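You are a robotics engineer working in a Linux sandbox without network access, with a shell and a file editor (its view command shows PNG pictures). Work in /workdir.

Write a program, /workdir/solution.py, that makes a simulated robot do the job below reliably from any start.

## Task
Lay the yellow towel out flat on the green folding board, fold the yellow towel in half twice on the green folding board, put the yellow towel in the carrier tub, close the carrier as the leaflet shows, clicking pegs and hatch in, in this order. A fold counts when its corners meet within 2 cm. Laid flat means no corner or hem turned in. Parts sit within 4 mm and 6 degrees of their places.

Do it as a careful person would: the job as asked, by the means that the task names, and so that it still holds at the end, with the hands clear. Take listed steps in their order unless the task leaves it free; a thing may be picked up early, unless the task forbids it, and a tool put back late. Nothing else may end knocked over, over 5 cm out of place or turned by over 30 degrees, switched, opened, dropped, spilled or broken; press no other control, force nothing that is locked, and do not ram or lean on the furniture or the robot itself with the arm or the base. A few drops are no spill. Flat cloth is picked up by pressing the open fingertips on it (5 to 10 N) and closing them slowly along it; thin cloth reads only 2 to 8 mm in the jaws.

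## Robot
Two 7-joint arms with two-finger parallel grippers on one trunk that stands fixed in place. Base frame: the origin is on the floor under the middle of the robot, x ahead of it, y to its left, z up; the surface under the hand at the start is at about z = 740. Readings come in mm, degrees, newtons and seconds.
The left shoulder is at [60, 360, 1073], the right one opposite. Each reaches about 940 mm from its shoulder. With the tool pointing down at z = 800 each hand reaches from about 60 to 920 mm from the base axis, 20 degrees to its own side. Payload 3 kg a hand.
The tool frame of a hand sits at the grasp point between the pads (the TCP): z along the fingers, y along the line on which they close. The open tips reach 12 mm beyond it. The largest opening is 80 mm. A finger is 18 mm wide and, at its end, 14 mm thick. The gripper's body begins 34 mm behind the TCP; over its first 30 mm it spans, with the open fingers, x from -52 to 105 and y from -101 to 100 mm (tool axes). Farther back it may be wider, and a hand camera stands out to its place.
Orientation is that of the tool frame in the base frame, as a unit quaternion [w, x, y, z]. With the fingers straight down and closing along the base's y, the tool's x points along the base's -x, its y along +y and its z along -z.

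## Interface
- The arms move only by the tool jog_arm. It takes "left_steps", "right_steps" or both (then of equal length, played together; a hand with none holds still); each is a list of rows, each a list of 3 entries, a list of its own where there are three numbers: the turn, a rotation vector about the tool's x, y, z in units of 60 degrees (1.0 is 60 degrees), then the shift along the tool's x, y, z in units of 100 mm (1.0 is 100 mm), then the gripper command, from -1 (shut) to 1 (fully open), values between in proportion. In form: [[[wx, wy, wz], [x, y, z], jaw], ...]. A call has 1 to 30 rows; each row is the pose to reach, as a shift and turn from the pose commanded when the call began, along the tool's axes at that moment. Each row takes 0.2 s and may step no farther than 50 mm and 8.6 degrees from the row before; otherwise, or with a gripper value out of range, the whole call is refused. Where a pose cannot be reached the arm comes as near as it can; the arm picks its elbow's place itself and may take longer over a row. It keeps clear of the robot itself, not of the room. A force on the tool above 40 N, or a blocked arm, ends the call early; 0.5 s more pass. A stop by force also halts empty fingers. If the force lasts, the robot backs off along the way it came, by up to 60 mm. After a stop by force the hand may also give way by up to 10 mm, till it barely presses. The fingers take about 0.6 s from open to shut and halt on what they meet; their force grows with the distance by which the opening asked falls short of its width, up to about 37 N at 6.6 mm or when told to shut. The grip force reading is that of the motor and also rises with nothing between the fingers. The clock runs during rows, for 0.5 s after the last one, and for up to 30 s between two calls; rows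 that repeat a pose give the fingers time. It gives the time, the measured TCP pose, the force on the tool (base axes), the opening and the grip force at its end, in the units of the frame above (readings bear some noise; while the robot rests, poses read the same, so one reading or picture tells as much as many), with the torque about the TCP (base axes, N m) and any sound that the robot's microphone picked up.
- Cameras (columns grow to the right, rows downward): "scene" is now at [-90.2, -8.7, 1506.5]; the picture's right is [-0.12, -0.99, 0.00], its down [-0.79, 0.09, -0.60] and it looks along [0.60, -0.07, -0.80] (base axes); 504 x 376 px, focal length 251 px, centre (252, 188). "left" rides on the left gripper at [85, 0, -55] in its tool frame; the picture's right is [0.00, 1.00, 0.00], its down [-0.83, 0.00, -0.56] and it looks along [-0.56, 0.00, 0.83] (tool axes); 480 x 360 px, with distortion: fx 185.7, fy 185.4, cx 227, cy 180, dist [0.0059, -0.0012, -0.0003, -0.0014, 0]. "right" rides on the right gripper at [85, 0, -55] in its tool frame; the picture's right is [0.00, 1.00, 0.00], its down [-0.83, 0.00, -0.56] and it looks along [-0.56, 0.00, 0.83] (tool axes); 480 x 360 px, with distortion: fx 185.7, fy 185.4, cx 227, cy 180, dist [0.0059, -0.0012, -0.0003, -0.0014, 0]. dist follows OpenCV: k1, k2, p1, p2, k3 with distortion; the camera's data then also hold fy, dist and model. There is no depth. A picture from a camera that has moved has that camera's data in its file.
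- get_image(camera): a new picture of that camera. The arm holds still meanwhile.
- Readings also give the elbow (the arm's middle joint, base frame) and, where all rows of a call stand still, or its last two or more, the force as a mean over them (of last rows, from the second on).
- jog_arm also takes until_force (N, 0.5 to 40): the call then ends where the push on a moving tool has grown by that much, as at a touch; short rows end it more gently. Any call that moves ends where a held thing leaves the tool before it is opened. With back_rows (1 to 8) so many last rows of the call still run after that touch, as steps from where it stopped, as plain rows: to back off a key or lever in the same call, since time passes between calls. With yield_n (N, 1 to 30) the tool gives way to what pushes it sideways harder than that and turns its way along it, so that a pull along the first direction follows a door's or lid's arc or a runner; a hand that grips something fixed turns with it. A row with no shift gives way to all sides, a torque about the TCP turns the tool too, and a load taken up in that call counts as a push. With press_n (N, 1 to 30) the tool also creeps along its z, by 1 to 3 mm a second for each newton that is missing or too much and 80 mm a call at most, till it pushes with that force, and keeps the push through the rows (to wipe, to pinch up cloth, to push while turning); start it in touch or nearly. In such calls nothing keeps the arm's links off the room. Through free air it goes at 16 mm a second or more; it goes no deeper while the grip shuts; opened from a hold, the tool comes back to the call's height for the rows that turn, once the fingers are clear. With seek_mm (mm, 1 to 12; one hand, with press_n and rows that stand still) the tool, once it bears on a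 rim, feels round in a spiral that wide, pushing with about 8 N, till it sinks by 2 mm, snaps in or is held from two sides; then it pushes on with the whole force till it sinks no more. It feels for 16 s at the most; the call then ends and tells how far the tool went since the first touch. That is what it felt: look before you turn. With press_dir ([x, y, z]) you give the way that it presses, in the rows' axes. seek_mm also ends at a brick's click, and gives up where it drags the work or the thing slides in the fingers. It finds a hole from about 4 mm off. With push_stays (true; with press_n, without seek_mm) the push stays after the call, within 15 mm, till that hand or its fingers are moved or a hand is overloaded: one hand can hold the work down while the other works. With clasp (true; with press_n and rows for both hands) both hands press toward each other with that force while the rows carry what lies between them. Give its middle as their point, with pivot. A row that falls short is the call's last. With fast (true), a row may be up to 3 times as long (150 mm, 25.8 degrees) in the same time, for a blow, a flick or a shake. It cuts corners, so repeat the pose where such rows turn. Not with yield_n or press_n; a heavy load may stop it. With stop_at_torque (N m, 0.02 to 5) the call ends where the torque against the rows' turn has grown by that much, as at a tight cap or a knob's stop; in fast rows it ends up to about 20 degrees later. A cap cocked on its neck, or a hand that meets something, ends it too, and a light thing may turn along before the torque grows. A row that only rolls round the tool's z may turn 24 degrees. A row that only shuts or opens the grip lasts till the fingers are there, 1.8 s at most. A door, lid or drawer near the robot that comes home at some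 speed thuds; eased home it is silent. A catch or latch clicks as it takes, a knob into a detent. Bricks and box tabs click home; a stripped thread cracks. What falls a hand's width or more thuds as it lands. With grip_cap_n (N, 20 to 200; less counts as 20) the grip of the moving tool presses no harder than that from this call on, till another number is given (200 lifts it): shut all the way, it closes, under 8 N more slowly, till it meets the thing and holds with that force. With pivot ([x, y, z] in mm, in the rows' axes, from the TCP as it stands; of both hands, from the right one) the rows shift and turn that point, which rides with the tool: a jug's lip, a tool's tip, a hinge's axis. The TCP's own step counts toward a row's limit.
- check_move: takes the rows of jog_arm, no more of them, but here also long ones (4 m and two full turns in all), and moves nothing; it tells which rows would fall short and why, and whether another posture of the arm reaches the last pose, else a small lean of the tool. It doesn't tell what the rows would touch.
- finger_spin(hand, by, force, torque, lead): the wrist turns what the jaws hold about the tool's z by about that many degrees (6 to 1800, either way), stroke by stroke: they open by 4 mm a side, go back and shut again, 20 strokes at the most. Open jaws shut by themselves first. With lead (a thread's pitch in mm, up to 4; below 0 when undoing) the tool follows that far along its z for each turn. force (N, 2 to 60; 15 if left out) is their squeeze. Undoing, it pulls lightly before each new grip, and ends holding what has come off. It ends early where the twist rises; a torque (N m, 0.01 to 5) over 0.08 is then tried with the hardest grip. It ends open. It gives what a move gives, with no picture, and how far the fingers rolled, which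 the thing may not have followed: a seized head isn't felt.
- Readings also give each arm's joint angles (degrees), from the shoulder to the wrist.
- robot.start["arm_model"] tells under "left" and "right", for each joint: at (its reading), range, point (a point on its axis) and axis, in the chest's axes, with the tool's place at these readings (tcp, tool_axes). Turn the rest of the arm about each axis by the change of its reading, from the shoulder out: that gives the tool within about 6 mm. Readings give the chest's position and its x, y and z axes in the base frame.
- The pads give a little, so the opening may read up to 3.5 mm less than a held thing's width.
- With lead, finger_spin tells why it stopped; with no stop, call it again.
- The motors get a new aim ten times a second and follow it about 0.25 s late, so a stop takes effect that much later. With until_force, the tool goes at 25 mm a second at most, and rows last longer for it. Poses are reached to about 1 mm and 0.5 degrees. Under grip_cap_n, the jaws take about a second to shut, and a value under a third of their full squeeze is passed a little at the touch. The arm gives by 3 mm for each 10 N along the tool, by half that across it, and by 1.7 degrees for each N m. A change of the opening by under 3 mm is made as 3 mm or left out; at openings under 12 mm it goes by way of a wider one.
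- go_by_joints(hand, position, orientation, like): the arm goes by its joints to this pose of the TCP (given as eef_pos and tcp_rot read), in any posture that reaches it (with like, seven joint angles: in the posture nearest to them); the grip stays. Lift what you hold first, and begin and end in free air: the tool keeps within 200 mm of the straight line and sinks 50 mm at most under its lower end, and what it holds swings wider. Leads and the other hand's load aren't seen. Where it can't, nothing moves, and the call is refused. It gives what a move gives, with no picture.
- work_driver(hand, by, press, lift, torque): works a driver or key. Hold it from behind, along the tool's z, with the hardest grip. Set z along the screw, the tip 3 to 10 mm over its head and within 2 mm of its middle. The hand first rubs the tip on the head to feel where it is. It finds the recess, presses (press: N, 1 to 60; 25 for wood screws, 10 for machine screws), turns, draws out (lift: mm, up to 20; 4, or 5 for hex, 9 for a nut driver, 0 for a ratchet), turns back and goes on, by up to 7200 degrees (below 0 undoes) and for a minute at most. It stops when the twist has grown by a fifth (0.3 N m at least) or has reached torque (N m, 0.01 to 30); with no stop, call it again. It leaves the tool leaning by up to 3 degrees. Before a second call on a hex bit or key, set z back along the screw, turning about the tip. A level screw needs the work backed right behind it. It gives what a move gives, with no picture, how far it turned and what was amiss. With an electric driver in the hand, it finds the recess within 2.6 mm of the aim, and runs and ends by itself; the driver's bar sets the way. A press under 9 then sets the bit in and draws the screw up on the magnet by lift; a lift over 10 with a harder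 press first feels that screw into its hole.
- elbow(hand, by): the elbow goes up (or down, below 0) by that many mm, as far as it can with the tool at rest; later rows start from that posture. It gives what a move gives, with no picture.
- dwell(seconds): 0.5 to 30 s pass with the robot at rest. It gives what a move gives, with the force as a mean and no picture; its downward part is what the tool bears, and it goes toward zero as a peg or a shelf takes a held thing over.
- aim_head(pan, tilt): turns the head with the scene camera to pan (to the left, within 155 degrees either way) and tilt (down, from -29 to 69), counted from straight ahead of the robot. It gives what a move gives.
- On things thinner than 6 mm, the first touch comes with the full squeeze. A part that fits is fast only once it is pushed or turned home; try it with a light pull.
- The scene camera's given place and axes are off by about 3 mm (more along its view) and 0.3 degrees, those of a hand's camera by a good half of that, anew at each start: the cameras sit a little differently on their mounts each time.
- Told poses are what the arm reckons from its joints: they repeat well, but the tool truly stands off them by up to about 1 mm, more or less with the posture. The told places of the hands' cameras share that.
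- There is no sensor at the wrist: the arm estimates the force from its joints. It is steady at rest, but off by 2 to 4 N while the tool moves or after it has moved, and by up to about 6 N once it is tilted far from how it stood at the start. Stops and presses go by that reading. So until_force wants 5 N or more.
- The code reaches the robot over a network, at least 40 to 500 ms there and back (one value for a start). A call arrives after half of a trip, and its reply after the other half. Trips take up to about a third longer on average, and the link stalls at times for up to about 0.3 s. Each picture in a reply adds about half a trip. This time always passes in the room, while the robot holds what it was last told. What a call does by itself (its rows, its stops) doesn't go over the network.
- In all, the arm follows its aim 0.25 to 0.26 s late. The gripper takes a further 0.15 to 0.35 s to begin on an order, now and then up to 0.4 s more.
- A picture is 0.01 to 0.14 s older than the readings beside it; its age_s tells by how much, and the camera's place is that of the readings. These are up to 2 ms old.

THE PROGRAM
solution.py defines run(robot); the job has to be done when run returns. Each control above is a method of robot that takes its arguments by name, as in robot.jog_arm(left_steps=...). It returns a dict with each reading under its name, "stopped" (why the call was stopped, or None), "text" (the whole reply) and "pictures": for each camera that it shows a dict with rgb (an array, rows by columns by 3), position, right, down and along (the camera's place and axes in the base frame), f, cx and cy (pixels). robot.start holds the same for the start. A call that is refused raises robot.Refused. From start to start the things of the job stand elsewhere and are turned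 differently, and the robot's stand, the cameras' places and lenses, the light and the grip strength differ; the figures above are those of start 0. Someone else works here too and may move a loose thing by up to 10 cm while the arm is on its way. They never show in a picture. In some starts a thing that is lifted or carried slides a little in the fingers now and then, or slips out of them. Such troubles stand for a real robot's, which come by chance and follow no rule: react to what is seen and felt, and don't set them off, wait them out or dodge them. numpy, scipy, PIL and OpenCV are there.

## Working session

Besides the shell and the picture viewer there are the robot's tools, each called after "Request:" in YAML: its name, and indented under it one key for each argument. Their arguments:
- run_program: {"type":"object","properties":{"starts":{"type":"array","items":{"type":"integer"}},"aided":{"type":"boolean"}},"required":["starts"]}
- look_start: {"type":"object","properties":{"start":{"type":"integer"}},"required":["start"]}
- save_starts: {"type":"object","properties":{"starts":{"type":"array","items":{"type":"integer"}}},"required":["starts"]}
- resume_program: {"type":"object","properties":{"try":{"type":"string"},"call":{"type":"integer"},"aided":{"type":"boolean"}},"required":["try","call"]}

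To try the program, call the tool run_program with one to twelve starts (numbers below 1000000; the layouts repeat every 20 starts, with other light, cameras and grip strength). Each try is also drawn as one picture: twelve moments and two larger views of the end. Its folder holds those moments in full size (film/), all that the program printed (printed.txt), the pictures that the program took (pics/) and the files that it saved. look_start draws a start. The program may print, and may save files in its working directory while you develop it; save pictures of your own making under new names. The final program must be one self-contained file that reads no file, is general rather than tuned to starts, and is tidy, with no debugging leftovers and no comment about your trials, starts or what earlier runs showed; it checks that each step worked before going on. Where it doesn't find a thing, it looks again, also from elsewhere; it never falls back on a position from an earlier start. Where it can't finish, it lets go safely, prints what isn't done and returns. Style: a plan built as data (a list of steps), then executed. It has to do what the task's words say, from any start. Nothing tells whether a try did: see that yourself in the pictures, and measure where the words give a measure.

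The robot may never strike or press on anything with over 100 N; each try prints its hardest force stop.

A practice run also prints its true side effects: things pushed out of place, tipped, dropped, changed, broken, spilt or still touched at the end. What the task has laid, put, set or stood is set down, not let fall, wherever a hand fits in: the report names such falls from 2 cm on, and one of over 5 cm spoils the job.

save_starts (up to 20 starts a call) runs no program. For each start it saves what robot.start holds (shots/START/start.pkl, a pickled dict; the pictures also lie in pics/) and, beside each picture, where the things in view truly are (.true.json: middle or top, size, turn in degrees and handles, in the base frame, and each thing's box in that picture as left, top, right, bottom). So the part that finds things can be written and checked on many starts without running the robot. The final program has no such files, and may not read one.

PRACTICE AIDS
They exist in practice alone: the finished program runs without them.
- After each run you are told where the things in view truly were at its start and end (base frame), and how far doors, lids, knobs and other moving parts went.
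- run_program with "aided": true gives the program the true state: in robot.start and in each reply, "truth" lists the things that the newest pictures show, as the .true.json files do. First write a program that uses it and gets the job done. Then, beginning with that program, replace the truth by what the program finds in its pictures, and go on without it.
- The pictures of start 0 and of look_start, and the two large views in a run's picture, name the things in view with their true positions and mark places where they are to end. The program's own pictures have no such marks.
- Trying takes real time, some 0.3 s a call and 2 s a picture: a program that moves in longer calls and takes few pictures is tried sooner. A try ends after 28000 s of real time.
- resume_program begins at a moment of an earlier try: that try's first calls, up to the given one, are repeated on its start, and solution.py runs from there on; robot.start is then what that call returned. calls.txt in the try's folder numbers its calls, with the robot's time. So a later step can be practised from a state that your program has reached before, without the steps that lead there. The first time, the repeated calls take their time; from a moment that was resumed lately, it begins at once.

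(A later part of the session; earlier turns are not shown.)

```bash
cd /workdir/dev && cat p6_towel.py
```

```text
# ---------------------------------------------------------------- the towel

LONG, WIDE, LAYER = 356.0, 258.0, 3.7
STRIPE, STRIPE_PITCH = 16.0, 60.0
WHITE_HEM, YELLOW_HEM = -5.0, 7.0
OVERHANGS, UPPER_LEFT = (10.0, 4.0), 13.0
VARIANT = None

End = collections.namedtuple('End', 'corner ahead inside')


def tip(points, direction):
    """The corner of a patch that juts out farthest in a direction."""
    depths = points @ direction
    return points[depths > depths.max() - 4].mean(0) + 2.5 * direction


class Outline:
    """The towel from above. Sides: near, right, far, left; corner i begins side i, counter-clockwise."""

    def __init__(self, picture, name, base, z):
        """name and base are the name and the frame of the dark thing on which the towel lies."""
        steps = np.arange(-320.0, 320.0)
        local = lattice(steps, steps, [z - base[2, 3]]).reshape(len(steps), len(steps), 3)
        grid = carry(base, local)
        ground = picture.colour('green' if name == 'board' else 'blue')
        ground, yellow, red, warmth = (picture.sample(layer, grid) for layer in
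                                       (ground, picture.colour('yellow'), picture.rgb[..., 0], picture.chroma @ [1, -1]))
        ground = (ground > 0.6) & (np.abs(local[..., :2]) < np.add(SHAPES[name][0][1][:2], 20)).all(-1)
        ground, core = (cv2.morphologyEx(mask.astype(np.uint8), cv2.MORPH_OPEN, np.ones((4, 4)))
                        for mask in (ground, yellow > 0.62))
        if min(core.sum(), ground.sum()) < 4000:
            raise Trouble(f'the towel is not to be seen on the {name}')
        ground = cv2.erode(cv2.fillConvexPoly(ground, cv2.convexHull(cv2.findNonZero(ground)), 1), np.ones((5, 5)))
        red = np.nan_to_num(red)
        red *= cv2.blur(core.astype(np.float32), (91, 91)) / (cv2.blur(red * core, (91, 91)) + 1e-3)
        beside = (cv2.dilate(core, np.ones((53, 1))) > 0) & (warmth > 0.09) & (np.abs(yellow - 0.36) > 0.09)
        cloth = (core > 0) | (red > 0.68) & (beside | (ground > 0))
        cloth = cv2.morphologyEx(cloth.astype(np.uint8), cv2.MORPH_OPEN, np.ones((3, 7)))
        _, labels = cv2.connectedComponents(cv2.morphologyEx(cloth, cv2.MORPH_CLOSE, np.ones((9, 7))))
        mask = (labels == np.bincount(labels[core > 0]).argmax()).astype(np.uint8)
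        rim = tuple(max(cv2.findContours(mask, cv2.RETR_EXTERNAL, cv2.CHAIN_APPROX_NONE)[0], key=len)[:, 0, ::-1].T)
        self.eye = picture.position
        self.points, self.yellow, self.rim = grid[mask > 0], core[mask > 0] > 0, grid[rim]
        self.hidden = (cv2.dilate(np.isnan(yellow).astype(np.uint8), np.ones((7, 7)))[rim] > 0).mean()
        shade = cv2.morphologyEx(cv2.blur(red, (5, 5)), cv2.MORPH_BLACKHAT, np.ones((1, 31)))
        shade = np.clip(shade - 0.08, 1e-6, None) * cv2.erode(mask, np.ones((15, 15)))
        self.ridge = np.tensordot(shade, grid, 2) / max(shade.sum(), 1e-9)
        yaw = heading(base[:, 0])
        yaw += wrap(cv2.minAreaRect(self.rim[:, :2].astype(np.float32))[2] - yaw, 90)
        self.normals = np.array([toward(yaw + 180 + 90 * side) for side in range(4)])
        self.ahead, self.left = self.normals[2:]
        self.diagonals = unit(self.normals + np.roll(self.normals, 1, 0))
        self.corners = np.array([tip(self.points, diagonal) for diagonal in self.diagonals])
        self.blunt = (self.points @ self.diagonals.T > (self.corners * self.diagonals).sum(1) - 20).sum(0) / 400
        self.centre = at_height((self.rim @ self.normals.T).max(0) @ self.normals / 2, z)

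    def lengths(self):
        return np.linalg.norm(np.roll(self.corners, -1, 0) - self.corners, axis=1)

    def along(self, side, share):
        return self.corners[side] * (1 - share) + self.corners[(side + 1) % 4] * share

    def raised(self, points, z):
        """Where points truly are if they lie at that height."""
        return self.eye + (points - self.eye) * (z - self.eye[2]) / (self.centre[2] - self.eye[2])

    def flap(self):
        """For a corner that is turned in: where it lies and where it belongs. None if there is none."""
        corner = self.blunt.argmax()
        neighbour, way = self.corners[3 - corner], self.normals[0 if corner < 2 else 2]
        offsets = self.rim - neighbour
        side = offsets[(np.abs(offsets @ way - 55) < 35) & (np.abs(offsets @ self.left) < 25)]
        slope = np.polyfit(side @ way, side @ self.left, 1)[0] if len(side) > 30 else 0
        proper = neighbour + WIDE * unit(way + slope * self.left)
        distances = np.linalg.norm(self.raised(self.rim, BOARD_TOP + 11) - proper, axis=1)
        if self.blunt[corner] < 1.7 or distances.min() < 22:
            return None
        inward = unit(self.rim[distances < distances.min() + 6].mean(0) - proper)
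        return proper + (2 * distances.min() - 14) * inward, proper

    def misplacement(self, side):
        """How the two corners of a side would have to move to make a true rectangle with the opposite side."""
        ends, across = self.corners[[side, side - 3]], self.corners[[side - 1, side - 2]]
        return across + (WIDE, LONG)[side % 2] * np.cross(unit(across[1] - across[0]), Z) - ends

    def end(self, end, hem, z):
        """The top layer at the left (0) or right (1) near corner, by its stripes; hem is where its first one begins.

        Gives its corner, and how far that lies ahead of and inside the layer under it.
        """
        out = self.normals[3 - 2 * end]
        depths, inside = self.points @ self.ahead, (self.corners[end] - self.points) @ out

        def matches(edge, chosen, depth):
            behind = depths[chosen] - edge
            return ((behind - hem) % STRIPE_PITCH < STRIPE) != self.yellow[chosen], (behind > 1) & (behind < depth)

        strip, near = (inside > 20) & (inside < 38), inside < 38
        edge = max(depths[strip].min() + np.arange(-6, 40, 0.5),
                   key=lambda edge: np.logical_and(*matches(edge, strip, 90)).sum())
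        agree, band = matches(edge, near, 33)
        columns = np.histogram(inside[near][agree & band], np.arange(-12, 39, 2))[0]
        top = 38 - 2 * np.clip(columns / 32 - 1, 0, 0.7).sum() / 0.7
        outer = 38 - band.sum() / 32
        corner = self.corners[end] + (edge - self.corners[end] @ self.ahead) * self.ahead - top * out
        corner, shown = self.raised(corner, z), edge - np.percentile(depths[near & self.yellow], 0.5) + 4
        hidden = 0.0 if depths[strip].max() - edge < WIDE / 2 + 10 else -26.0
        return End(corner, shown if shown > 0 else hidden, (self.corners[end] - corner) @ out - outer)


def arc(start, end, height, count):
    return [start + (end - start) * (1 - np.cos(angle)) / 2 + height * np.sin(angle) * Z
            for angle in np.linspace(0, np.pi, count + 1)[1:]]


def lay(start, way, drop, count):
    """Points along which hanging cloth is drawn out as it is lowered."""
    return [start + way * (share + np.sin(share * np.pi / 2)) / 2 - drop * share * Z
            for share in np.linspace(0, 1, count + 1)[1:]]


class Towel:
    """Smoothing, folding and stowing the towel."""

    def __init__(self, hands, eyes):
        self.hands, self.eyes, self.things = hands, eyes, hands.things
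        self.place = self.shape = self.ends = self.aim = None

    def look(self, layers, base='board', hands=HANDS, whole=True):
        """The outline from straight above, with nothing of it behind the fingers."""
        z = (BOARD_TOP if base == 'board' else TABLE + 4) + LAYER * layers
        for attempt in range(3):
            place, self.place = self.things[base][:3, 3] if self.place is None else self.place, None
            height = {1: 290, 2: 220, 4: 200}[layers] + 40 * attempt
            views = []
            for lean in (16, 23, 30):
                rotation = tool(0, lean - CAMERA_LEAN)
                eye = at_height(place, z + height) - 1.3 * height * np.tan(np.radians(lean - 14)) * X
                views.append(frame(eye - rotation @ CAMERA_AT, rotation))
            hand, number, angles = self.hands.choose(hands, [[view] for view in views], OPEN, np.arange(3) / 3)
            self.hands.travel(hand, views[number], angles, OPEN, alone=whole)
            picture = self.eyes.take(hand)
            self.eyes.find(picture, base)
            shape = self.shape = Outline(picture, base, self.things[base], z)
            self.place = shape.centre
            log('SHAPE', shape.corners[:, :2].round().astype(int), 'len', shape.lengths().round().astype(int), 'blunt', shape.blunt, 'hid', shape.hidden * 100, 'area', len(shape.points) / 1000)
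            self.eyes.robot.towel()
            if shape.hidden < 0.02 or not whole:
                return shape
        raise Trouble('the towel cannot be seen whole')

    def postures(self, hands, points, closing, opening, **options):
        """Choose the hand and how it faces for work along some points, with the jaws closing that way (or any)."""
        yaws = range(-135, 181, 45) if closing is None else heading(closing) + np.array([-90, 90])
        choices = lattice(yaws, (0, -12, 12))
        turns = [tool(yaw, lean) for yaw, lean in choices]
        courses = [[frame(point, rotation) for point in [points[0] + 45 * Z, *points]] for rotation in turns]
        hand, number, angles = self.hands.choose(hands, courses, opening, np.abs(choices[:, 1]) / 8)
        self.hands.travel(hand, courses[number][0], angles, opening, **options)
        return hand, turns[number]

    def press(self, poses, force):
        """Put the open fingertips on the cloth."""
        if self.hands.through({hand: [shifted(pose, 4 * Z)] for hand, pose in poses.items()}, step=14):
            raise Trouble('something is in the way above the towel')
        self.hands.follow({hand: [(self.hands.pose(hand), self.hands.grip[hand])] * 6 for hand in poses}, press_n=force)

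    def gather(self, paths, force):
        """Shut the jaws along the cloth; a stop on the way only means that the cloth gave."""
        for _ in range(5):
            if not self.hands.follow(paths, press_n=force):
                return
            widest = max(self.hands.opening(hand) for hand in paths)
            for hand, path in paths.items():
                path = [row for row in path if row[1] < widest - 1] or path[-3:]
                paths[hand] = [(shifted(pose, (self.hands.pose(hand) - path[0][0])[2, 3] * Z), opening)
                               for pose, opening in path]

    def pinch(self, poses, force):
        self.press(poses, force)
        openings = [*np.arange(self.hands.grip[next(iter(poses))] - 3.5, 0, -3.5), 0, 0, 0, 0]
        self.gather({hand: [(self.hands.pose(hand), opening) for opening in openings] for hand in poses}, force)

    def check_hold(self, hands, least):
        if any(self.hands.opening(hand) < least for hand in hands):
            raise Trouble('the towel is not in the jaws')

    def sweep(self, ways):
        """Carry cloth through points, one row for each."""
        stopped = self.hands.follow({hand: [(frame(point, rotation), 0) for point in points]
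                                     for hand, (points, rotation) in ways.items()})
        if stopped:
            raise Trouble(f'with the towel, the hand was {stopped}')

    def let_go(self, hands, openings, away=0.0):
        self.hands.jaws(hands, *openings)
        self.hands.through({hand: [shifted(self.hands.pose(hand), away + rise * Z) for rise in (30, 70)]
                            for hand in hands}, step=15)

    def drag(self, ways, opening, layers):
        """Slide the top layer under the fingertips; each way is a start, a shift and how the jaws lie."""
        poses, shifts = {}, {}
        for hands, (start, shift, closing) in ways.items():
            start = at_height(start, BOARD_TOP + layers * LAYER + TIP)
            hand, rotation = self.postures(hands, [start, start + shift], closing, opening, alone=len(ways) == 1)
            poses[hand], shifts[hand] = frame(start, rotation), shift
        self.press(poses, 6)
        self.hands.through({hand: [shifted(self.hands.pose(hand), shifts[hand])] for hand in poses}, step=5, press_n=6)
        self.hands.through({hand: [shifted(self.hands.pose(hand), 45 * Z)] for hand in poses}, step=15)

    def pull(self, shape, side, shift):
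        """Drag a side by its middle; the first part of the way only takes up slack."""
        out = shape.normals[side]
        log('PULL', side, shift)
        self.drag({HANDS: (shape.along(side, 0.5) - 14 * out, shift + 5 * out, np.cross(Z, out))}, OPEN, 1)

    def turn_out(self, point, proper):
        """Pinch a corner that is turned in and lay it in its place."""
        out = unit(proper - point)
        start = at_height(point + 12.5 * out, BOARD_TOP + 2 * LAYER + TIP)
        way = proper - point - 33 * out
        log('FLAP', point, proper)
        hand, rotation = self.postures(HANDS, [start, start + way + 10 * Z], out, 34)
        self.pinch({hand: frame(start, rotation)}, 6)
        start = self.hands.pose(hand)[:3, 3]
        if self.hands.opening(hand) > 1.2:
            rises = ((0, 25), (0.5, 55), (1, 10))
            self.hands.through({hand: [frame(start + share * way + rise * Z, rotation) for share, rise in rises]}, step=15)
        self.let_go([hand], [40] * 4, 10 * out)

    def iron(self, shape, corner):
        """Stroke a corner outward just above the cloth, and press out the kink that the pinch has left."""
        out = shape.diagonals[corner]
        start, end = (at_height(shape.corners[corner] - inset * out, BOARD_TOP + LAYER + TIP + 2) for inset in (50, 15))
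        hand, rotation = self.postures(HANDS, [start, end], np.cross(Z, out), 0)
        self.hands.through({hand: [frame(start, rotation)]}, step=10, until_force=6)
        self.hands.through({hand: [frame(end, rotation)]}, step=6)
        self.hands.jaws([hand], *[0] * 8, press_n=6)
        self.hands.through({hand: [shifted(self.hands.pose(hand), 45 * Z)]}, step=15, opening=12)

    def smooth(self, shape, short):
        """Draw out the rucks across a side that falls short of its length, toward the end that they are nearer."""
        side = short.argmax()
        end = max((side - 1) % 4, (side + 1) % 4, key=lambda end: (shape.ridge - shape.centre) @ shape.normals[end])
        if short[side - 2] > 18:
            return self.pull(shape, end, min(shape.misplacement(end), key=np.linalg.norm))
        end = max((side - 1) % 4, (side + 1) % 4, key=lambda end: self.lag(shape, side, end))
        corner = end if end == (side + 1) % 4 else side
        log('CORNER', corner, end, short[side])
        self.drag({HANDS: (shape.corners[corner] - 36 * shape.diagonals[corner],
                           short[side] * shape.normals[end], None)}, 8, 1)

    def lag(self, shape, side, end):
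        """How far the corner between a side and an end lags behind the rest of that end."""
        corner = end if end == (side + 1) % 4 else side
        return np.percentile(shape.rim @ shape.normals[end], 96) - shape.corners[corner] @ shape.normals[end]

    def lay_flat(self):
        pinched = set()
        for _ in range(12):
            shape = self.look(1)
            flap, short = shape.flap(), np.array([LONG, WIDE, LONG, WIDE]) - shape.lengths()
            local = carry(np.linalg.inv(self.things['board']), shape.corners)[:, :2]
            room = np.array(SHAPES['board'][0][1][:2])
            inward = np.clip(-room - local.min(0), 0, None) - np.clip(local.max(0) - room, 0, None)
            if flap:
                self.turn_out(*flap)
                pinched.add(shape.blunt.argmax())
            elif pinched:
                self.iron(shape, pinched.pop())
            elif short.max() > 9:
                self.smooth(shape, short)
            elif np.abs(inward).max() > 10:
                shift = self.things['board'][:3, :2] @ inward
                self.pull(shape, (shape.normals @ shift).argmax(), shift)
            else:
                return
        raise Trouble('the towel does not come to lie flat')

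    def end_poses(self, edge, inward, rotation, layers, wide, most):
        """The closing of a grasp over an edge: the inner finger pins the stack, the outer one shoves from the board."""
        thick, side = layers * LAYER + 0.2, np.sign(rotation[:, 1] @ inward)
        inner = at_height(edge + (wide - 9) * inward, BOARD_TOP + thick)
        rows = []
        for opening in [*np.arange(wide, 0, -3.5), 0, 0, 0]:
            gap = max(opening, 16 + 2 * layers)
            rolled = turn(np.cross(inward, Z), min(most, np.degrees(np.arcsin(thick / (gap + 14))))) @ rotation
            rows.append((frame(inner - rolled @ [0, side * gap / 2, TIP], rolled), opening))
        return rows

    def take_edge(self, hands, edge, inward, layers, wide, most, sequels):
        """Grasp all layers at an edge; sequels gives, for a way of facing, the courses that the hand may take next."""
        choices = []
        for lean, side in lattice((0, -8, 8), (-90, 90)):
            rotation = tool(heading(inward) + side, lean)
            rows = self.end_poses(edge, inward, rotation, layers, wide, most)
            grasp = [shifted(rows[at][0], lift * Z) for at, lift in ((0, 50), (0, 4), (-1, 4))]
            choices += [([*grasp, *sequel], abs(lean) / 5, rows, rotation) for sequel in sequels(rotation)]
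        courses, prices, _, _ = zip(*choices)
        hand, number, angles = self.hands.choose(hands, courses, 40, np.array(prices))
        course, _, rows, rotation = choices[number]
        self.hands.travel(hand, course[0], angles, wide)
        self.press({hand: rows[0][0]}, 7)
        sunk = (self.hands.pose(hand) - rows[0][0])[2, 3] * Z
        self.gather({hand: [(shifted(pose, sunk), opening) for pose, opening in rows[1:]]}, 7)
        self.check_hold([hand], 1.5 * layers)
        return hand, rotation, course[3:]

    def fold_once(self):
        """Lift the towel by its long middle line with both hands, and lay the two hanging halves down together."""
        shape = self.shape
        board, ahead, left = self.things['board'], shape.ahead, shape.left
        points = {LEFT: shape.along(3, 0.5) - 28 * left, RIGHT: shape.along(1, 0.5) + 28 * left}
        points = {hand: at_height(point, BOARD_TOP + LAYER + TIP) for hand, point in points.items()}
        move = at_height(carry(board, [np.clip(550 - board[0, 3], 40, 100), 24, 0]) - shape.centre, 0)
        turns = {hand: self.postures([hand], [point, point + move + 6 * Z], ahead, 44, alone=False)[1]
                 for hand, point in points.items()}
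        self.pinch({hand: frame(point, turns[hand]) for hand, point in points.items()}, 7)
        self.check_hold(HANDS, 3)
        ways = {}
        for hand, point in points.items():
            start = self.hands.pose(hand)[:3, 3]
            top = at_height(point + move - 138 * ahead + 1.5 * SIDE[hand] * left, BOARD_TOP + TIP + 142)
            touched = top + 35 * ahead - 29 * Z
            ways[hand] = ([*np.linspace(start, start + 142 * Z, 8)[1:], *np.linspace(start + 142 * Z, top, 7)[1:],
                           *np.linspace(top, touched, 5)[1:], *lay(touched, 110 * ahead, 103, 14)], turns[hand])
        self.sweep(ways)
        self.let_go(HANDS, (12, 24, 36, 36, 36))
        self.place = shape.centre + move - WIDE / 4 * ahead

    def even_up(self):
        """Slide the corners of the upper layer onto those of the lower one.

        The upper layer will be the inner one of the next fold and come out too long; half of that is shared out now.
        """
        for attempt in range(6):
            shape = self.look(2)
            ends = self.ends = [shape.end(end, WHITE_HEM, BOARD_TOP + z) for end, z in enumerate((18, 9.5))]
            log('LAYERS', *[x for end in ends for x in (end.corner[:2], end.ahead, end.inside)])
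            if shape.lengths()[[1, 3]].max() > 0.75 * WIDE:
                raise Trouble('the towel has not been folded')
            aheads = [-end.ahead * (abs(end.ahead) > 9) if end.ahead or attempt else overhang
                      for end, overhang in zip(ends, OVERHANGS)]
            across = 0 if abs(ends[1].ahead) > 9 else UPPER_LEFT - ends[1].inside
            if abs(across) < 4 and not any(aheads):
                return
            self.drag({(hand,): (end.corner + 30 * shape.ahead - 26 * SIDE[hand] * shape.left,
                                 1.08 * (across * shape.left + ahead * shape.ahead), shape.ahead)
                       for hand, end, ahead in zip(HANDS, ends, aheads)}, 16, 2)
        raise Trouble('the corners of the first fold do not meet')

    def right_edge(self):
        """Where the once-folded towel is taken for the second fold."""
        corner = self.ends[1].corner - self.ends[1].inside * self.shape.left
        return corner + 56 * unit(at_height(self.shape.corners[2] - corner, 0))

    def in_the_way(self):
        """The things that the hand would meet when it takes the right end."""
        rows = self.end_poses(self.right_edge(), self.shape.left, tool(heading(self.shape.ahead)), 2, 60, 13)
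        balls = posed(hand_balls(40), [pose for pose, _ in rows])
        return [name for name, pose in self.things.items() if name != 'board'
                and clearance(balls, [box(pose, *corners) for corners in SHAPES[kind_of(name)]]).min() < 8]

    def fold_twice(self):
        """Take both layers at the right end, and lay that end on the left one."""
        hands, (left, right), edge = self.hands, self.ends, self.right_edge()
        inward = unit(at_height(left.corner - right.corner, 0))
        ahead = np.cross(inward, Z)
        self.aim = left.corner - left.ahead / 2 * ahead - UPPER_LEFT * inward
        goal = at_height(self.aim + 48 * ahead - 50 * inward, BOARD_TOP + 36)
        log('AIM', left.corner[:2], left.ahead, self.aim[:2])
        hand, rotation, _ = self.take_edge([RIGHT], edge, inward, 2, 60, 13, lambda rotation: [[frame(goal, rotation)]])
        start = hands.pose(hand)[:3, 3] + 18 * Z
        hands.move(hand, frame(start, rotation), step=5)
        self.check_hold([hand], 5)
        self.sweep({hand: (arc(start, goal, 108, 24), rotation)})
        self.let_go([hand], (20, 35, 45, 45, 45))
        self.place = self.aim + WIDE / 4 * ahead - LONG / 4 * inward

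    def match_corners(self):
        """See that the top corner lies on the others, and slide it there if it does not."""
        for attempt in range(5):
            shape = self.look(4)
            excess = np.abs(shape.lengths() - np.tile([LONG, WIDE], 2) / 2).max()
            if excess > 45:
                raise Trouble('the towel has not been folded twice')
            top = shape.end(0, YELLOW_HEM, BOARD_TOP + 22)
            miss = at_height(self.aim - top.corner, 0)
            log('TOP', *top, 'miss', miss)
            moved_whole = np.linalg.norm(miss) > 35 and excess < 20
            if moved_whole or np.linalg.norm(miss) < 6 + attempt:
                return
            self.drag({HANDS: (top.corner + 40 * shape.ahead - 36 * shape.left, miss + 2 * unit(miss), shape.ahead)}, 16, 4)
        raise Trouble('the corners of the second fold do not meet')

    def stow(self):
        """Take all layers at their open end, and draw the hanging towel out on the floor of the tub.

        The hand tilts as the towel comes to hang, so that the layers do not slide on each other.
        """
        hands, tub = self.hands, self.eyes.look('tub')
        shape = self.look(4)
        side, share, wide, tilt = VARIANT
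        inward, along, edge = -shape.normals[side], shape.normals[side - 1], shape.along(side, share)
        edge = edge + ((shape.rim - edge)[np.abs((shape.rim - edge) @ along) < 12] @ inward).min() * inward
        edge = shape.raised(edge, BOARD_TOP + 12)
        held = at_height(edge + (wide - 18) * inward, TABLE + 37)
        hang = ((shape.corners - held) @ inward).max() + 8
        lean = turn(np.cross(Z, inward), tilt)
        lifted = held + 0.5 * hang * inward + (hang + 90) * Z

        def sequels(rotation):
            for spin in (-90, 90):
                quarter = turn(Z, heading(tub[:, 0]) + spin - heading(shape.ahead))
                end = at_height(tub[:3, 3] + quarter @ (held - shape.centre + 8 * inward), held[2])
                top = at_height(end + (hang - 45) * quarter @ inward, TABLE + TIP + 22 + hang)
                yield [frame(lifted, lean @ rotation), frame(top + 60 * Z, quarter @ lean @ rotation), frame(end + 50 * Z, quarter @ rotation)]

        hand, rotation, course = self.take_edge(HANDS, edge, inward, 4, wide, 20, sequels)
        lifted, top, end = (shifted(pose, -lift * Z) for pose, lift in zip(course, (0, 60, 50)))
        log('STOW', hang, top[:3, 3], end[:3, 3], hand, hands.opening(hand)); self.snap(hand, 'shut')
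        start = hands.pose(hand)
        level_start = frame(start[:3, 3], rotation)
        way = (lifted - start)[:3, 3]
        hands.move(hand, *(frame(start[:3, 3] + way * [along, along, up], blend(level_start, lifted, tilted)[:3, :3])
                           for along, up, tilted in ((0.05, 0.13, 0), (0.43, 0.4, 0.5), (0.8, 0.65, 1), (1, 1, 1))), step=12, within=15)
        self.check_hold([hand], 5); self.snap(hand, 'high')
        hands.move(hand, shifted(top, 60 * Z), step=20, hold=3, within=15)
        change = self.eyes.shift_of('tub')
        self.eyes.robot.towel(); log('SHIFT', change[:2, 3])
        top, end = change @ top, change @ end
        hands.move(hand, shifted(top, 60 * Z), top, step=12, within=15)
        first, last = top[:3, 3], end[:3, 3]
        touched = first + 0.25 * at_height(last - first, 0) - 0.2 * hang * Z
        points = [*np.linspace(first, touched, 6)[1:], *lay(touched, at_height(last - touched, 0), (touched - last)[2], 14)]
        hands.move(hand, *(frame(point, blend(end, top, np.clip((point[2] - 800) / (first[2] - 820), 0, 1))[:3, :3]) for point in points))
        self.snap(hand, 'laid')
        self.let_go([hand], (25, 35, 45, 55, 60, 60))
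        self.place = self.things['tub'][:3, 3]

    def snap(self, hand, tag):
        self.eyes.robot.get_image(camera=hand); log('SNAP', tag); self.eyes.robot.towel()

    def check_stowed(self):
        shape = self.look(4, 'tub')
        _, (*half, rim) = SHAPES['tub'][0]
        local = carry(np.linalg.inv(self.things['tub']), shape.raised(shape.points[shape.yellow], TABLE + rim))
        log('INTUB', np.abs(local[:, :2]).max(0))
        if (np.abs(local[:, :2]) > np.subtract(half, 8)).any(1).sum() > 60:
            raise Trouble('the towel does not lie in the tub')

    def release(self):
        """Lower what cloth a hand still holds, and open it."""
        hands = self.hands
        shut = [hand for hand in hands.free() if hands.grip[hand] < 10]
        holding = [hand for hand in shut if hands.opening(hand) > 1.2]
        if holding:
            hands.through({hand: [shifted(hands.pose(hand), min(BOARD_TOP + 36 - hands.pose(hand)[2, 3], 0) * Z)]
                           for hand in holding}, step=6, until_force=8)
        if shut:
            self.let_go(shut, (15, 30, 40, 40))
```

```bash
cd /workdir/dev && sed -n 55,72p p3_arm.py; echo ----; cat t57.py; echo ----; cat t10.py; echo ----; cat t36.py; echo ---; cat t35.py | head -60; echo ---; cat t60.py; echo ---; cat t58.py t59.py
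```

```text
            step /= np.maximum(1, np.abs(step).max(1, keepdims=True) / 0.6)
            angles = np.clip(angles + np.degrees(step), low, high)
        apart = np.linalg.norm(points[:, 4] - self.points[1] * [1, -1, 1], axis=1) - OTHER_SHOULDER_ROOM
        reaches = (np.linalg.norm(error, axis=1) < 0.004) & (apart > 0)
        return angles, np.where(reaches, self.strain(angles)[0] + np.clip(1 - apart / 25, 0, 1) ** 2, np.inf)

    def postures(self, poses):
        """From each of the usual postures in turn, one that reaches each pose, and its strain."""
        out = poses[:, :3, 3] - self.points[0]
        facing = np.degrees(np.arctan2(out[:, 1], out[:, 0])) * np.sign(self.axes[0, 2])
        seeds = np.concatenate([np.array(seed, float) + np.outer(facing, np.eye(7)[0]) for seed in POSTURES])
        targets = np.concatenate([poses] * len(POSTURES))
        angles, _ = self.refine(targets, seeds, 8, free_roll=True)
        middle = (self.low[6] + self.high[6]) / 2
        angles[:, 6] = middle + wrap(angles[:, 6] - middle)
        return self.refine(targets, angles, 20)

    def solve(self, poses):
----
from t35 import *
def sig(A,q):
    T,p,a=A.forward(q); J=np.concatenate([np.cross(a,T[:,None,:3,3]-p)/1000,a],2)
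    return np.linalg.svd(J,compute_uv=False)[:,-1]
rng=np.random.default_rng(0)
for n in (0,2,7,8,9,12,18):
    H,E,P=world(n); H.things['cover']=P.home('cover'); home=P.home('peg near'); print(n,home[:2,3].round())
    for lean in (3,):
        for hand in HANDS:
            A=H.arms[hand]; sols=[]
            for flip in (0,180):
                pose=home@frame([-5,0,9.4],turn(Y,-lean)@tool(flip))
                q=rng.uniform(A.low,A.high,(800,7)); q[:,3]=rng.uniform(60,165,800); q[:,1]=rng.uniform(-30,80,800)
                for _ in range(13): q,c=A.refine(np.tile(pose,(800,1,1)),q,3)
                q=q[np.isfinite(c)]; c=c[np.isfinite(c)]
                if not len(q): continue
                q2,c2=q,c
                for _ in range(3): q2,c2=A.refine(np.tile(shifted(pose,45*Z),(len(q),1,1)),q2,3)
                s=np.minimum(sig(A,q),sig(A,q2)); cc=np.maximum(c,c2)+0.5*(0.04/s)**2
                el=A.forward(q)[1][:,3]
                sols+=[(cc[i],flip,q[i],s[i],el[i]) for i in range(len(q)) if cc[i]<5]
            shown=[]
            for cc,flip,q,s,el in sorted(sols,key=lambda x:x[0]):
                if all(np.linalg.norm(el-e)>150 or abs(q[4]-q5)>100 for e,q5 in shown):
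                    shown.append((el,q[4])); print('   ',hand[0],flip,'%.1f'%cc,q.round().astype(int).tolist(),'%.3f'%s,'elbow',el.round().astype(int).tolist())
----
import pickle,json,time,sys
from k import *; from t7 import tpose
class R: pass
def world(n):
    r=R(); r.start=pickle.load(open(f'/workdir/shots/{n}/start.pkl','rb')); H=Hands(r); E=Eyes(r,H); T={}
    for c in ('scene','left','right'):
        t=json.load(open(f'/workdir/shots/{n}/pics/000_{c}.true.json')); t=t['things'] if isinstance(t,dict) else t
        for x in t:
            if 'centre' in x and all(span(x['centre'],y['centre'])>5 for y in T.get(x['name'],[])): T.setdefault(x['name'],[]).append(x)
    for k,nm in (('tub','carrier tub'),('cover','carrier cover'),('board','green folding board'),('peg-block','peg block'),('bottle-block','bottle block')):
        if nm in T: t=T[nm][0]; H.things[k]=level(*t['centre'][:2],TABLE,wrap(t['yaw']+90*('block' not in k),360 if k=='cover' else 180))
    p=Picture(r.start['pictures']['scene'])
    if 'leaflet' in T: t=T['leaflet'][0]; H.things['leaflet']=level(*t['centre'][:2],TABLE,t['yaw']+90)@frame([-90,0,0],turn(Y,28-90))
    else:
        from ds import dataset
        for m,D in dataset():
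            if m%20==n: H.things['leaflet']=find_leaflet(Picture(D['scene']['pic']))
    for k in ('peg-block','bottle-block'):
        if k not in H.things: E.find(p,k)
    H.things['hatch']=tpose('hatch',T['feeding hatch'][0]); H.things['bottle']=tpose('bottle',T['drinking bottle'][0])
    H.things['peg near'],H.things['peg far']=[tpose('peg',t) for t in T['cover peg']]
    return H,E,Parts(H,E)
if __name__=='__main__':
  import k; k.log=lambda *a:None
  for n in range(20):
    H,E,P=world(n); t=time.time(); print(n,'L' if 'leaflet' in H.things else '-',end=' ')
    for name in HOMES:
        for leg in range(4):
            try: m=P.plan(name)
            except Trouble: print(name[:1]+name[4:5],'FAIL',end=' '); break
            print('%s%s%.1f/%.1f%s'%(m.hand[0].upper(),'>' if m.goal is not None else ':',m.take.cost,m.put.cost,'e'*(m.grip.width==35)+'n'*(m.grip.opening-m.grip.width<10)+('r%d'%np.degrees(abs(m.take.pose[2,1])) if abs(m.take.pose[2,1])>.05 else '')),end=' ')
            if m.goal is None: break
            H.things[name]=m.goal
        H.things[name]=P.home(name); print('|',end=' ')
    print('%.0fs'%(time.time()-t))
----
"""Monte Carlo: displaced parts, is there a plan?"""
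import sys,time; from k import *; import k; from t35 import world
k.log=lambda *a:None
rng=np.random.default_rng(int(sys.argv[1])); out=collections.Counter(); t0=time.time()
while time.time()-t0<float(sys.argv[2]):
    n=rng.integers(20); H,E,P=world(n); name=rng.choice(sys.argv[3].split(','))
    for other in HOMES:
        if other==name: break
        H.things[other]=P.home(other)
    old=H.things[name]
    if name=='bottle' and old[2,2]>.7: old=lying(old[0,3],old[1,3],757,rng.uniform(0,360))
    if name=='hatch': old=frame([old[0,3],old[1,3],759.5])
    for _ in range(50):
        new=frame(old[:3,3]+toward(rng.uniform(0,360))*rng.uniform(50,100),turn(Z,rng.uniform(-20,20))@old[:3,:3])
        balls=posed(outline_balls(kind_of(name)),[new]); L=H.things['leaflet'][:3,3]
        obs=H.obstacles([name])[1:]+[box(frame(L),(0,-210,0),(200,210,200))]
        if clearance(balls,obs)[0]>6: break
    else: continue
    H.things[name]=new
    try: m=P.plan(name); out[name,'ok']+=1
    except Trouble:
        out[name,'FAIL']+=1; print(n,name,new[:2,3].round(),'rel tub',(new-H.things['tub'])[:2,3].round(),'rel leaflet',(new[:3,3]-L)[:2].round(),'yaw',round(heading(-new[:,2])),flush=True)
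print(out)
---
"""offline worlds with a leaflet for all layouts"""
import glob, pickle, json; from k import *; import k, ds; from t10 import world as w0; from t7 import tpose
def world(n):
    H,E,P=w0(n)
    if 'leaflet' not in H.things:
        for r in sorted(glob.glob('/workdir/runs/0[13]*_start*')):
            if int(r.split('start')[1])%20==n:
                for f in sorted(glob.glob(r+'/shot*.pkl'))[:1]:
                    s=ds.shot(f)
                    if s['cam']=='scene':
                        pose=find_leaflet(Picture(s['pic']))
                        if pose is not None: H.things['leaflet']=pose; return H,E,P
    return H,E,P
if __name__=='__main__':
    for n in range(20):
        H,E,P=world(n); t=H.things['tub'][:2,3]; print(n,t,*[(k_[:3]+k_[4:7],(v[:2,3]-t).round().astype(int).tolist()) for k_,v in H.things.items() if k_!='tub'])
---
import sys,pickle; from k import *; import k
NAMES = {'cover': 'carrier cover', 'peg': 'cover peg', 'hatch': 'feeding hatch', 'bottle': 'drinking bottle'}
data=pickle.load(open('/tmp/hover.pkl','rb')); rng=np.random.default_rng(1); EE=[]
def vec(s): return np.array([float(x) for x in s.strip('[]').split(',')])
for run,n,what,name,extra,truth,pic in data:
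    kind=kind_of(name)
    if what!='sink' or kind=='cover' or not run.startswith('037'): continue
    tcp=pic.hand[:3,3]
    c=[t for t in truth if t['name']=='carrier cover' and 'centre' in t][0]
    t=min([t for t in truth if t['name']==NAMES[kind] and 'centre' in t],key=lambda t:span(t['centre'],tcp))
    true=level(*c['centre'][:2],793,wrap(c['yaw']+90,180)); hole=(true@HOMES[name][1])[:3,3]
    mid=(PROFILES[kind][0][0]+PROFILES[kind][-1][0])/2
    part=frame(np.array(t['centre'])-mid*Z)
    pic.seen=pic.seen&~pic.cover_up(carry(part,outline_balls(kind)[:,:3]),6)
    out=[]
    for trial in range(3):
        guess=true@level(*rng.normal(0,2.5,2),0,rng.normal(0,0.5))
        pose=find_cover(pic,[guess])
        if pose is None: out.append('none %.2f'%LASTSCORE[0]); continue
        e=(pose@HOMES[name][1])[:3,3]-hole; yy=unit(at_height(pic.hand[:3,1],0)); xx=np.cross(yy,Z)
        out.append('%s %.2f'%(np.round([e@xx,e@yy,e[2]],1),LASTSCORE[0])); EE.append([e@xx,e@yy])
    print(run[-2:],n,f'{name:9}','yaw',c['yaw'],*out)
print(np.median(np.abs(EE),0))
---
from t51 import *
for i,(n,s,pic,E) in enumerate(replay('037_start45')):
    if i<3:
        for name in ['leaflet', 'peg-block', 'bottle-block', *list(HOMES)[1:],'board','tub','cover']: E.find(pic,name)
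    if n==271: E.things.pop('cover'); E.find(pic,'cover')
    if n in (312,315): print(E.find(pic,'peg far'))
    if n==315: break
H=E.hands; P=Parts(H,E); H.things['peg near']=P.home('peg near')
for k_,v in H.things.items(): print(k_,v[:3,3].round(),round(heading(v[:,0])),round(heading(-v[:,2])))
pickle.dump(H.things,open('/tmp/w45.pkl','wb'))
name='peg far'; ways=grips('peg'); places=[H.things[name],P.home(name),*P.rests(name)]
best=P.reaches(name,places,ways)
for where in range(len(places)):
    print(where,places[where][:3,3].round(),[(h[0],how,round(r.cost,1)) for (h,w,how),r in best.items() if w==where and np.isfinite(r.cost)][:9])
from t51 import *
R=FakeRobot(); H=Hands(R); E=Eyes(R,H); H.things.update(pickle.load(open('/tmp/w45.pkl','rb'))); P=Parts(H,E)
name='peg far'; place=H.things[name]
for how,g in enumerate(grips('peg')):
    for spin in range(0,360,9):
        pose=place@level(0,0,0,spin)@g.pose
        if abs(pose[2,1])<0.1 and pose[2,2]<-0.3:
            room={nm:clearance(posed(hand_balls(g.opening,2),[pose]),[box(p,*c) for c in SHAPES[kind_of(nm)]])[0] for nm,p in H.things.items() if nm!=name}
            room['table']=clearance(posed(hand_balls(g.opening,2),[pose]),H.obstacles()[:1])[0]
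            m=min(room,key=room.get)
            if g.opening==g.width+9: print(how,spin,g.opening,pose[:3,2].round(2),pose[:3,0].round(1),m,round(room[m],1),[np.round(H.arms[h].solve([pose])[1][0],1) for h in HANDS],[np.round(H.rate(h,[[hover(pose),pose]],g.opening,[name])[0][0],1) for h in HANDS])
```

```bash
cd /workdir/runs && cat 03[5-9]_start*/log.txt | grep '^    |' | sed 's/[0-9.-]\+/N/g' | cut -c1-200 | sort | uniq -c | sort -rn | head -40; grep -n -B6 -A10 'out of reach' 037_start48/log.txt | cut -c1-220 | head -70
```

```text
     53     | stopped in row N (left hand): the force on the tool changed by as much as was asked; the commanded pose now lies on the row's line, as far along as the tool got
     31     | stopped in row N (right hand): the force on the tool changed by as much as was asked; the commanded pose now lies on the row's line, as far along as the tool got
     23     | heard: snap
     17     | stopped in row N (left hand): the held thing left the tool; the commanded pose is now the measured one
     15     | the left tool went since the first touch: [N, N, N]
     13     | stopped in row N (right hand): the held thing left the tool; the commanded pose is now the measured one
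     13     | stopped in row N (left hand): the force on the tool passed its limit at N N (the readings are from after the stop); the commanded pose is now the measured one
     10     | the right tool went since the first touch: [N, N, N]
      7     | left hand out of reach, approached as far as the arm can: row N (row N: joint N at its end (N is at the shoulder); short by N mm and N degrees)
      6     | stopped in row N (left hand): it sank and bears again, or is held from two sides; the commanded pose is now the measured one
      6     | left hand out of reach, approached as far as the arm can: row N (row N: the arm can't take that pose from this posture; short by N mm and N degrees)
      5     | stopped in row N (right hand): it sank and bears again, or is held from two sides; the commanded pose is now the measured one
      4     | stopped in row N (right hand): the force on the tool passed its limit at N N (the readings are from after the stop); the commanded pose is now the measured one
      2     | stopped in row N (left hand): the arm was blocked (arm near the robot's body); the commanded pose is now the measured one
      2     | left hand out of reach, approached as far as the arm can: row N (row N: the arm would meet the robot's body; short by N mm and N degrees)
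      1     | stopped in row N (left hand): the arm was blocked (hand on something outside); the commanded pose is now the measured one
      1     | stopped (right hand): the held thing left the tool; the commanded pose is now the measured one
      1     | right hand out of reach, approached as far as the arm can: row N (row N: the arm is stretched; short by N mm and N degrees)
      1     | heard: thud
      1     | heard: pop
322-#251 t500 jog l [297.9,427.1,831.5] F [-1,0,2] op 18.9 g 33 J [-18,-1,-24,170,-113,-8,-108]  {'until_force': 7}
323-    | stopped in row 16 (left hand): the arm was blocked (arm near the robot's body); the commanded pose is now the measured one
324-LACK [0.9,0.7,13.4] [-0.6,-0.2,2.1] [17.,-1.,-3.]
325-#252 t505 jog l [298.2,427.9,825.4] F [-2,-1,2] op 18.9 g 33 J [-18,0,-25,172,-103,-8,-120]  {'press_n': 10, 'press_dir': [-0.18926203919362702, -0.009198361310431181, 0.9818835321307067]}
326-PUSH 10 {} [1.2,1.5,7.3]
327-#253 t506 jog l [298.3,427.7,825.3] F [-1,-1,1] op 18.9 g 33 J [-21,0,-21,171,-107,-8,-115]  {'press_n': 14, 'press_dir': [-0.16949261085222603, -0.021415470330838092, 0.9852987529155837]}
328:    | left hand out of reach, approached as far as the arm can: row 1 (row 1: joint 4 at its end (1 is at the shoulder); short by 0.0 mm and 0.0 degrees)
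329-PUSH 14 {} [1.3,1.3,7.2]
330-#254 t506 jog l [298.4,427.7,825.4] F [-1,-1,1] op 18.9 g 32 J [-21,0,-21,171,-107,-8,-115]  {'press_n': 18, 'press_dir': [-0.16949016860959623, -0.019422624706058936, 0.9853404713063489]}
331:    | left hand out of reach, approached as far as the arm can: row 1 (row 1: joint 4 at its end (1 is at the shoulder); short by 0.0 mm and 0.0 degrees)
332-PUSH 18 {} [1.4,1.3,7.3]
333-#255 t508 jog l [298.4,427.7,825.4] F [-1,-1,1] op 39.8 g 0 J [-21,0,-21,171,-107,-8,-115]  
334-#256 t510 jog l [296.9,427.7,889.8] F [-1,-1,0] op 39.8 g 0 J [-49,-10,20,160,-155,-22,-52]  
335-#257 t512 jog l [297.4,426.,862.7] F [-1,-1,0] op 0.0 g 25 J [-44,-6,12,163,-147,-15,-64]  
336-#258 t517 jog l [300.,426.3,834.6] F [1,0,1] op 0.0 g 26 J [-8,-3,-32,170,-117,-6,-104]  {'until_force': 7}
337-    | heard: snap
338-    | stopped in row 11 (left hand): the force on the tool changed by as much as was asked; the commanded pose now lies on the row's line, as far along as the tool got
339-#259 t518 jog l [348.1,453.6,848.7] F [0,0,-1] op 0.0 g 26 J [18,-1,-58,165,-105,-8,-99]  {'press_n': 14, 'press_dir': [-0.2045253136417814, 0.02255763045969489, 0.978601323005326]}
340-    | stopped in row 1 (left hand): the arm was blocked (hand on something outside); the commanded pose is now the measured one
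341-PUSH 14 {} [50.8,27.2,16.6]
342-#260 t519 jog l [351.3,453.,849.1] F [2,1,-1] op 0.0 g 26 J [18,-1,-58,165,-104,-7,-99]  {'press_n': 22, 'press_dir': [-0.2675727203126486, -0.03287813811980526, 0.9629765663702644]}
343:    | left hand out of reach, approached as far as the arm can: row 1 (row 1: the arm can't take that pose from this posture; short by 0.0 mm and 0.0 degrees)
344-PUSH 22 {} [54.,26.6,17.]
345-#261 t520 jog l [351.4,453.1,849.5] F [1,1,0] op 0.0 g 26 J [18,-2,-58,165,-105,-7,-99]  {'press_n': 30, 'press_dir': [-0.2692613383587186, -0.0339213500557358, 0.962469570259584]}
346:    | left hand out of reach, approached as far as the arm can: row 1 (row 1: the arm can't take that pose from this posture; short by 0.0 mm and 0.0 degrees)
347-PUSH 30 {} [54.1,26.7,17.4]
348-#262 t520 jog l [351.4,453.5,849.6] F [1,0,0] op 0.0 g 26 J [19,-2,-59,165,-105,-7,-99]  
349:    | left hand out of reach, approached as far as the arm can: row 1 (row 1: the arm would meet the robot's body; short by 8.0 mm and 2.0 degrees)
350-    | stopped in row 2 (left hand): the arm was blocked (arm near the robot's body); the commanded pose is now the measured one
351-TROUBLE Trouble('the peg near does not click in') 
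352-#263 t522 jog l [351.4,453.4,849.6] F [1,0,0] op 40.0 g 0 J [19,-2,-59,165,-105,-7,-99]  
353-#264 t523 jog l [355.2,456.9,852.] F [-2,1,-2] op 40.0 g 0 J [17,-2,-57,166,-102,-7,-102]  
354:    | left hand out of reach, approached as far as the arm can: row 1 (row 1: the arm would meet the robot's body; short by 9.0 mm and 0.0 degrees)
355-#265 t524 jog l [358.4,459.7,855.2] F [-1,-1,1] op 40.0 g 0 J [18,-4,-58,166,-102,-5,-105]  
356-    | stopped in row 2 (left hand): the force on the tool passed its limit at 40 N (the readings are from after the stop); the commanded pose is now the measured one
357-== click the near peg in 265
358-TROUBLE Trouble('the left hand finds no way to [297. 426. 883.]') 
359-#266 t527 jog l [358.2,460.3,884.7] F [0,-2,2] op 40.0 g 0 J [-22,-3,-4,152,-164,-15,-29]  
360-== click the near peg in 266
361-#267 t528 go_ l [296.8,426.9,900.8] F [0,0,2] op 40.0 g 0 J [-59,-15,27,162,-146,-24,-62]  
362-#268 t529 jog l [296.3,425.2,882.8] F [-1,0,1] op 40.0 g 0 J [-58,-11,27,163,-146,-20,-64]  
363-#269 t531 jog l [298.5,426.9,861.8] F [0,-1,3] op 0.0 g 26 J [-55,-6,21,164,-141,-15,-71]  
364-#270 t536 jog l [296.8,427.2,831.5] F [-1,-2,2] op 0.0 g 26 J [-15,-1,-26,170,-115,-8,-106]  {'until_force': 7}
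365-#271 t536 jog l [296.8,427.1,831.4] F [0,-2,3] op 0.0 g 26 J [-15,-1,-26,170,-115,-8,-106]  {'press_n': 14, 'press_dir': [-0.18708691816346126, -0.005970859090323232, 0.9823252179873131]}
366:    | left hand out of reach, approached as far as the arm can: row 1 (row 1: the arm can't take that pose from this posture; short by 0.0 mm and 0.0 degrees)
367-PUSH 14 {} [-0.5,0.7,-0.7]
368-#272 t537 jog l [296.8,427.1,831.4] F [0,-2,3] op 0.0 g 26 J [-15,-1,-26,170,-115,-8,-106]  
369:    | left hand out of reach, approached as far as the arm can: row 1 (row 1: the arm can't take that pose from this posture; short by 11.0 mm and 1.0 degrees)
370-== click the far peg in 272
371-#273 t539 jog l [296.8,427.1,831.5] F [0,-2,3] op 79.6 g 0 J [-15,-1,-26,170,-115,-8,-106]  
372-#274 t540 jog l [296.8,427.,832.3] F [0,-2,3] op 79.6 g 0 J [-15,-1,-26,170,-115,-8,-106]  
373:    | left hand out of reach, approached as far as the arm can: row 1 (row 1: the arm can't take that pose from this posture; short by 28.0 mm and 0.0 degrees)
374-TROUBLE Trouble('the left hand was at the end of its reach') 
375-#275 t541 jog l [297.1,427.5,862.1] F [0,-2,1] op 79.6 g 0 J [-39,-5,10,161,-154,-15,-53]  
376-== click the far peg in 275
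377-#276 t542 jog l [296.6,426.9,930.5] F [0,-1,0] op 79.6 g 0 J [-42,-17,15,159,-160,-29,-44]  
378-#277 t545 go_ l [693.3,524.1,1025.7] F [0,-3,3] op 79.6 g 0 J [-21,11,6,120,-78,24,-24]  
379-#278 t548 go_ l [720.1,367.7,912.2] F [1,-2,0] op 79.6 g 0 J [3,40,-4,81,2,76,-2]  
380-#279 t549 jog l [720.4,369.1,845.1] F [0,-1,3] op 79.6 g 0 J [2,45,-4,82,3,70,-2]  
381-#280 picture left
382-PLAN peg far direct inf best 2.4 left [546.2,504.2,876.] take z [0,0,-10] 0.0 put z [0,0,-10] 0.0 w 20.0 40.0
383-#281 t551 jog l [720.6,368.8,913.] F [1,2,1] op 79.6 g 0 J [2,40,-4,81,2,76,-2]  
```

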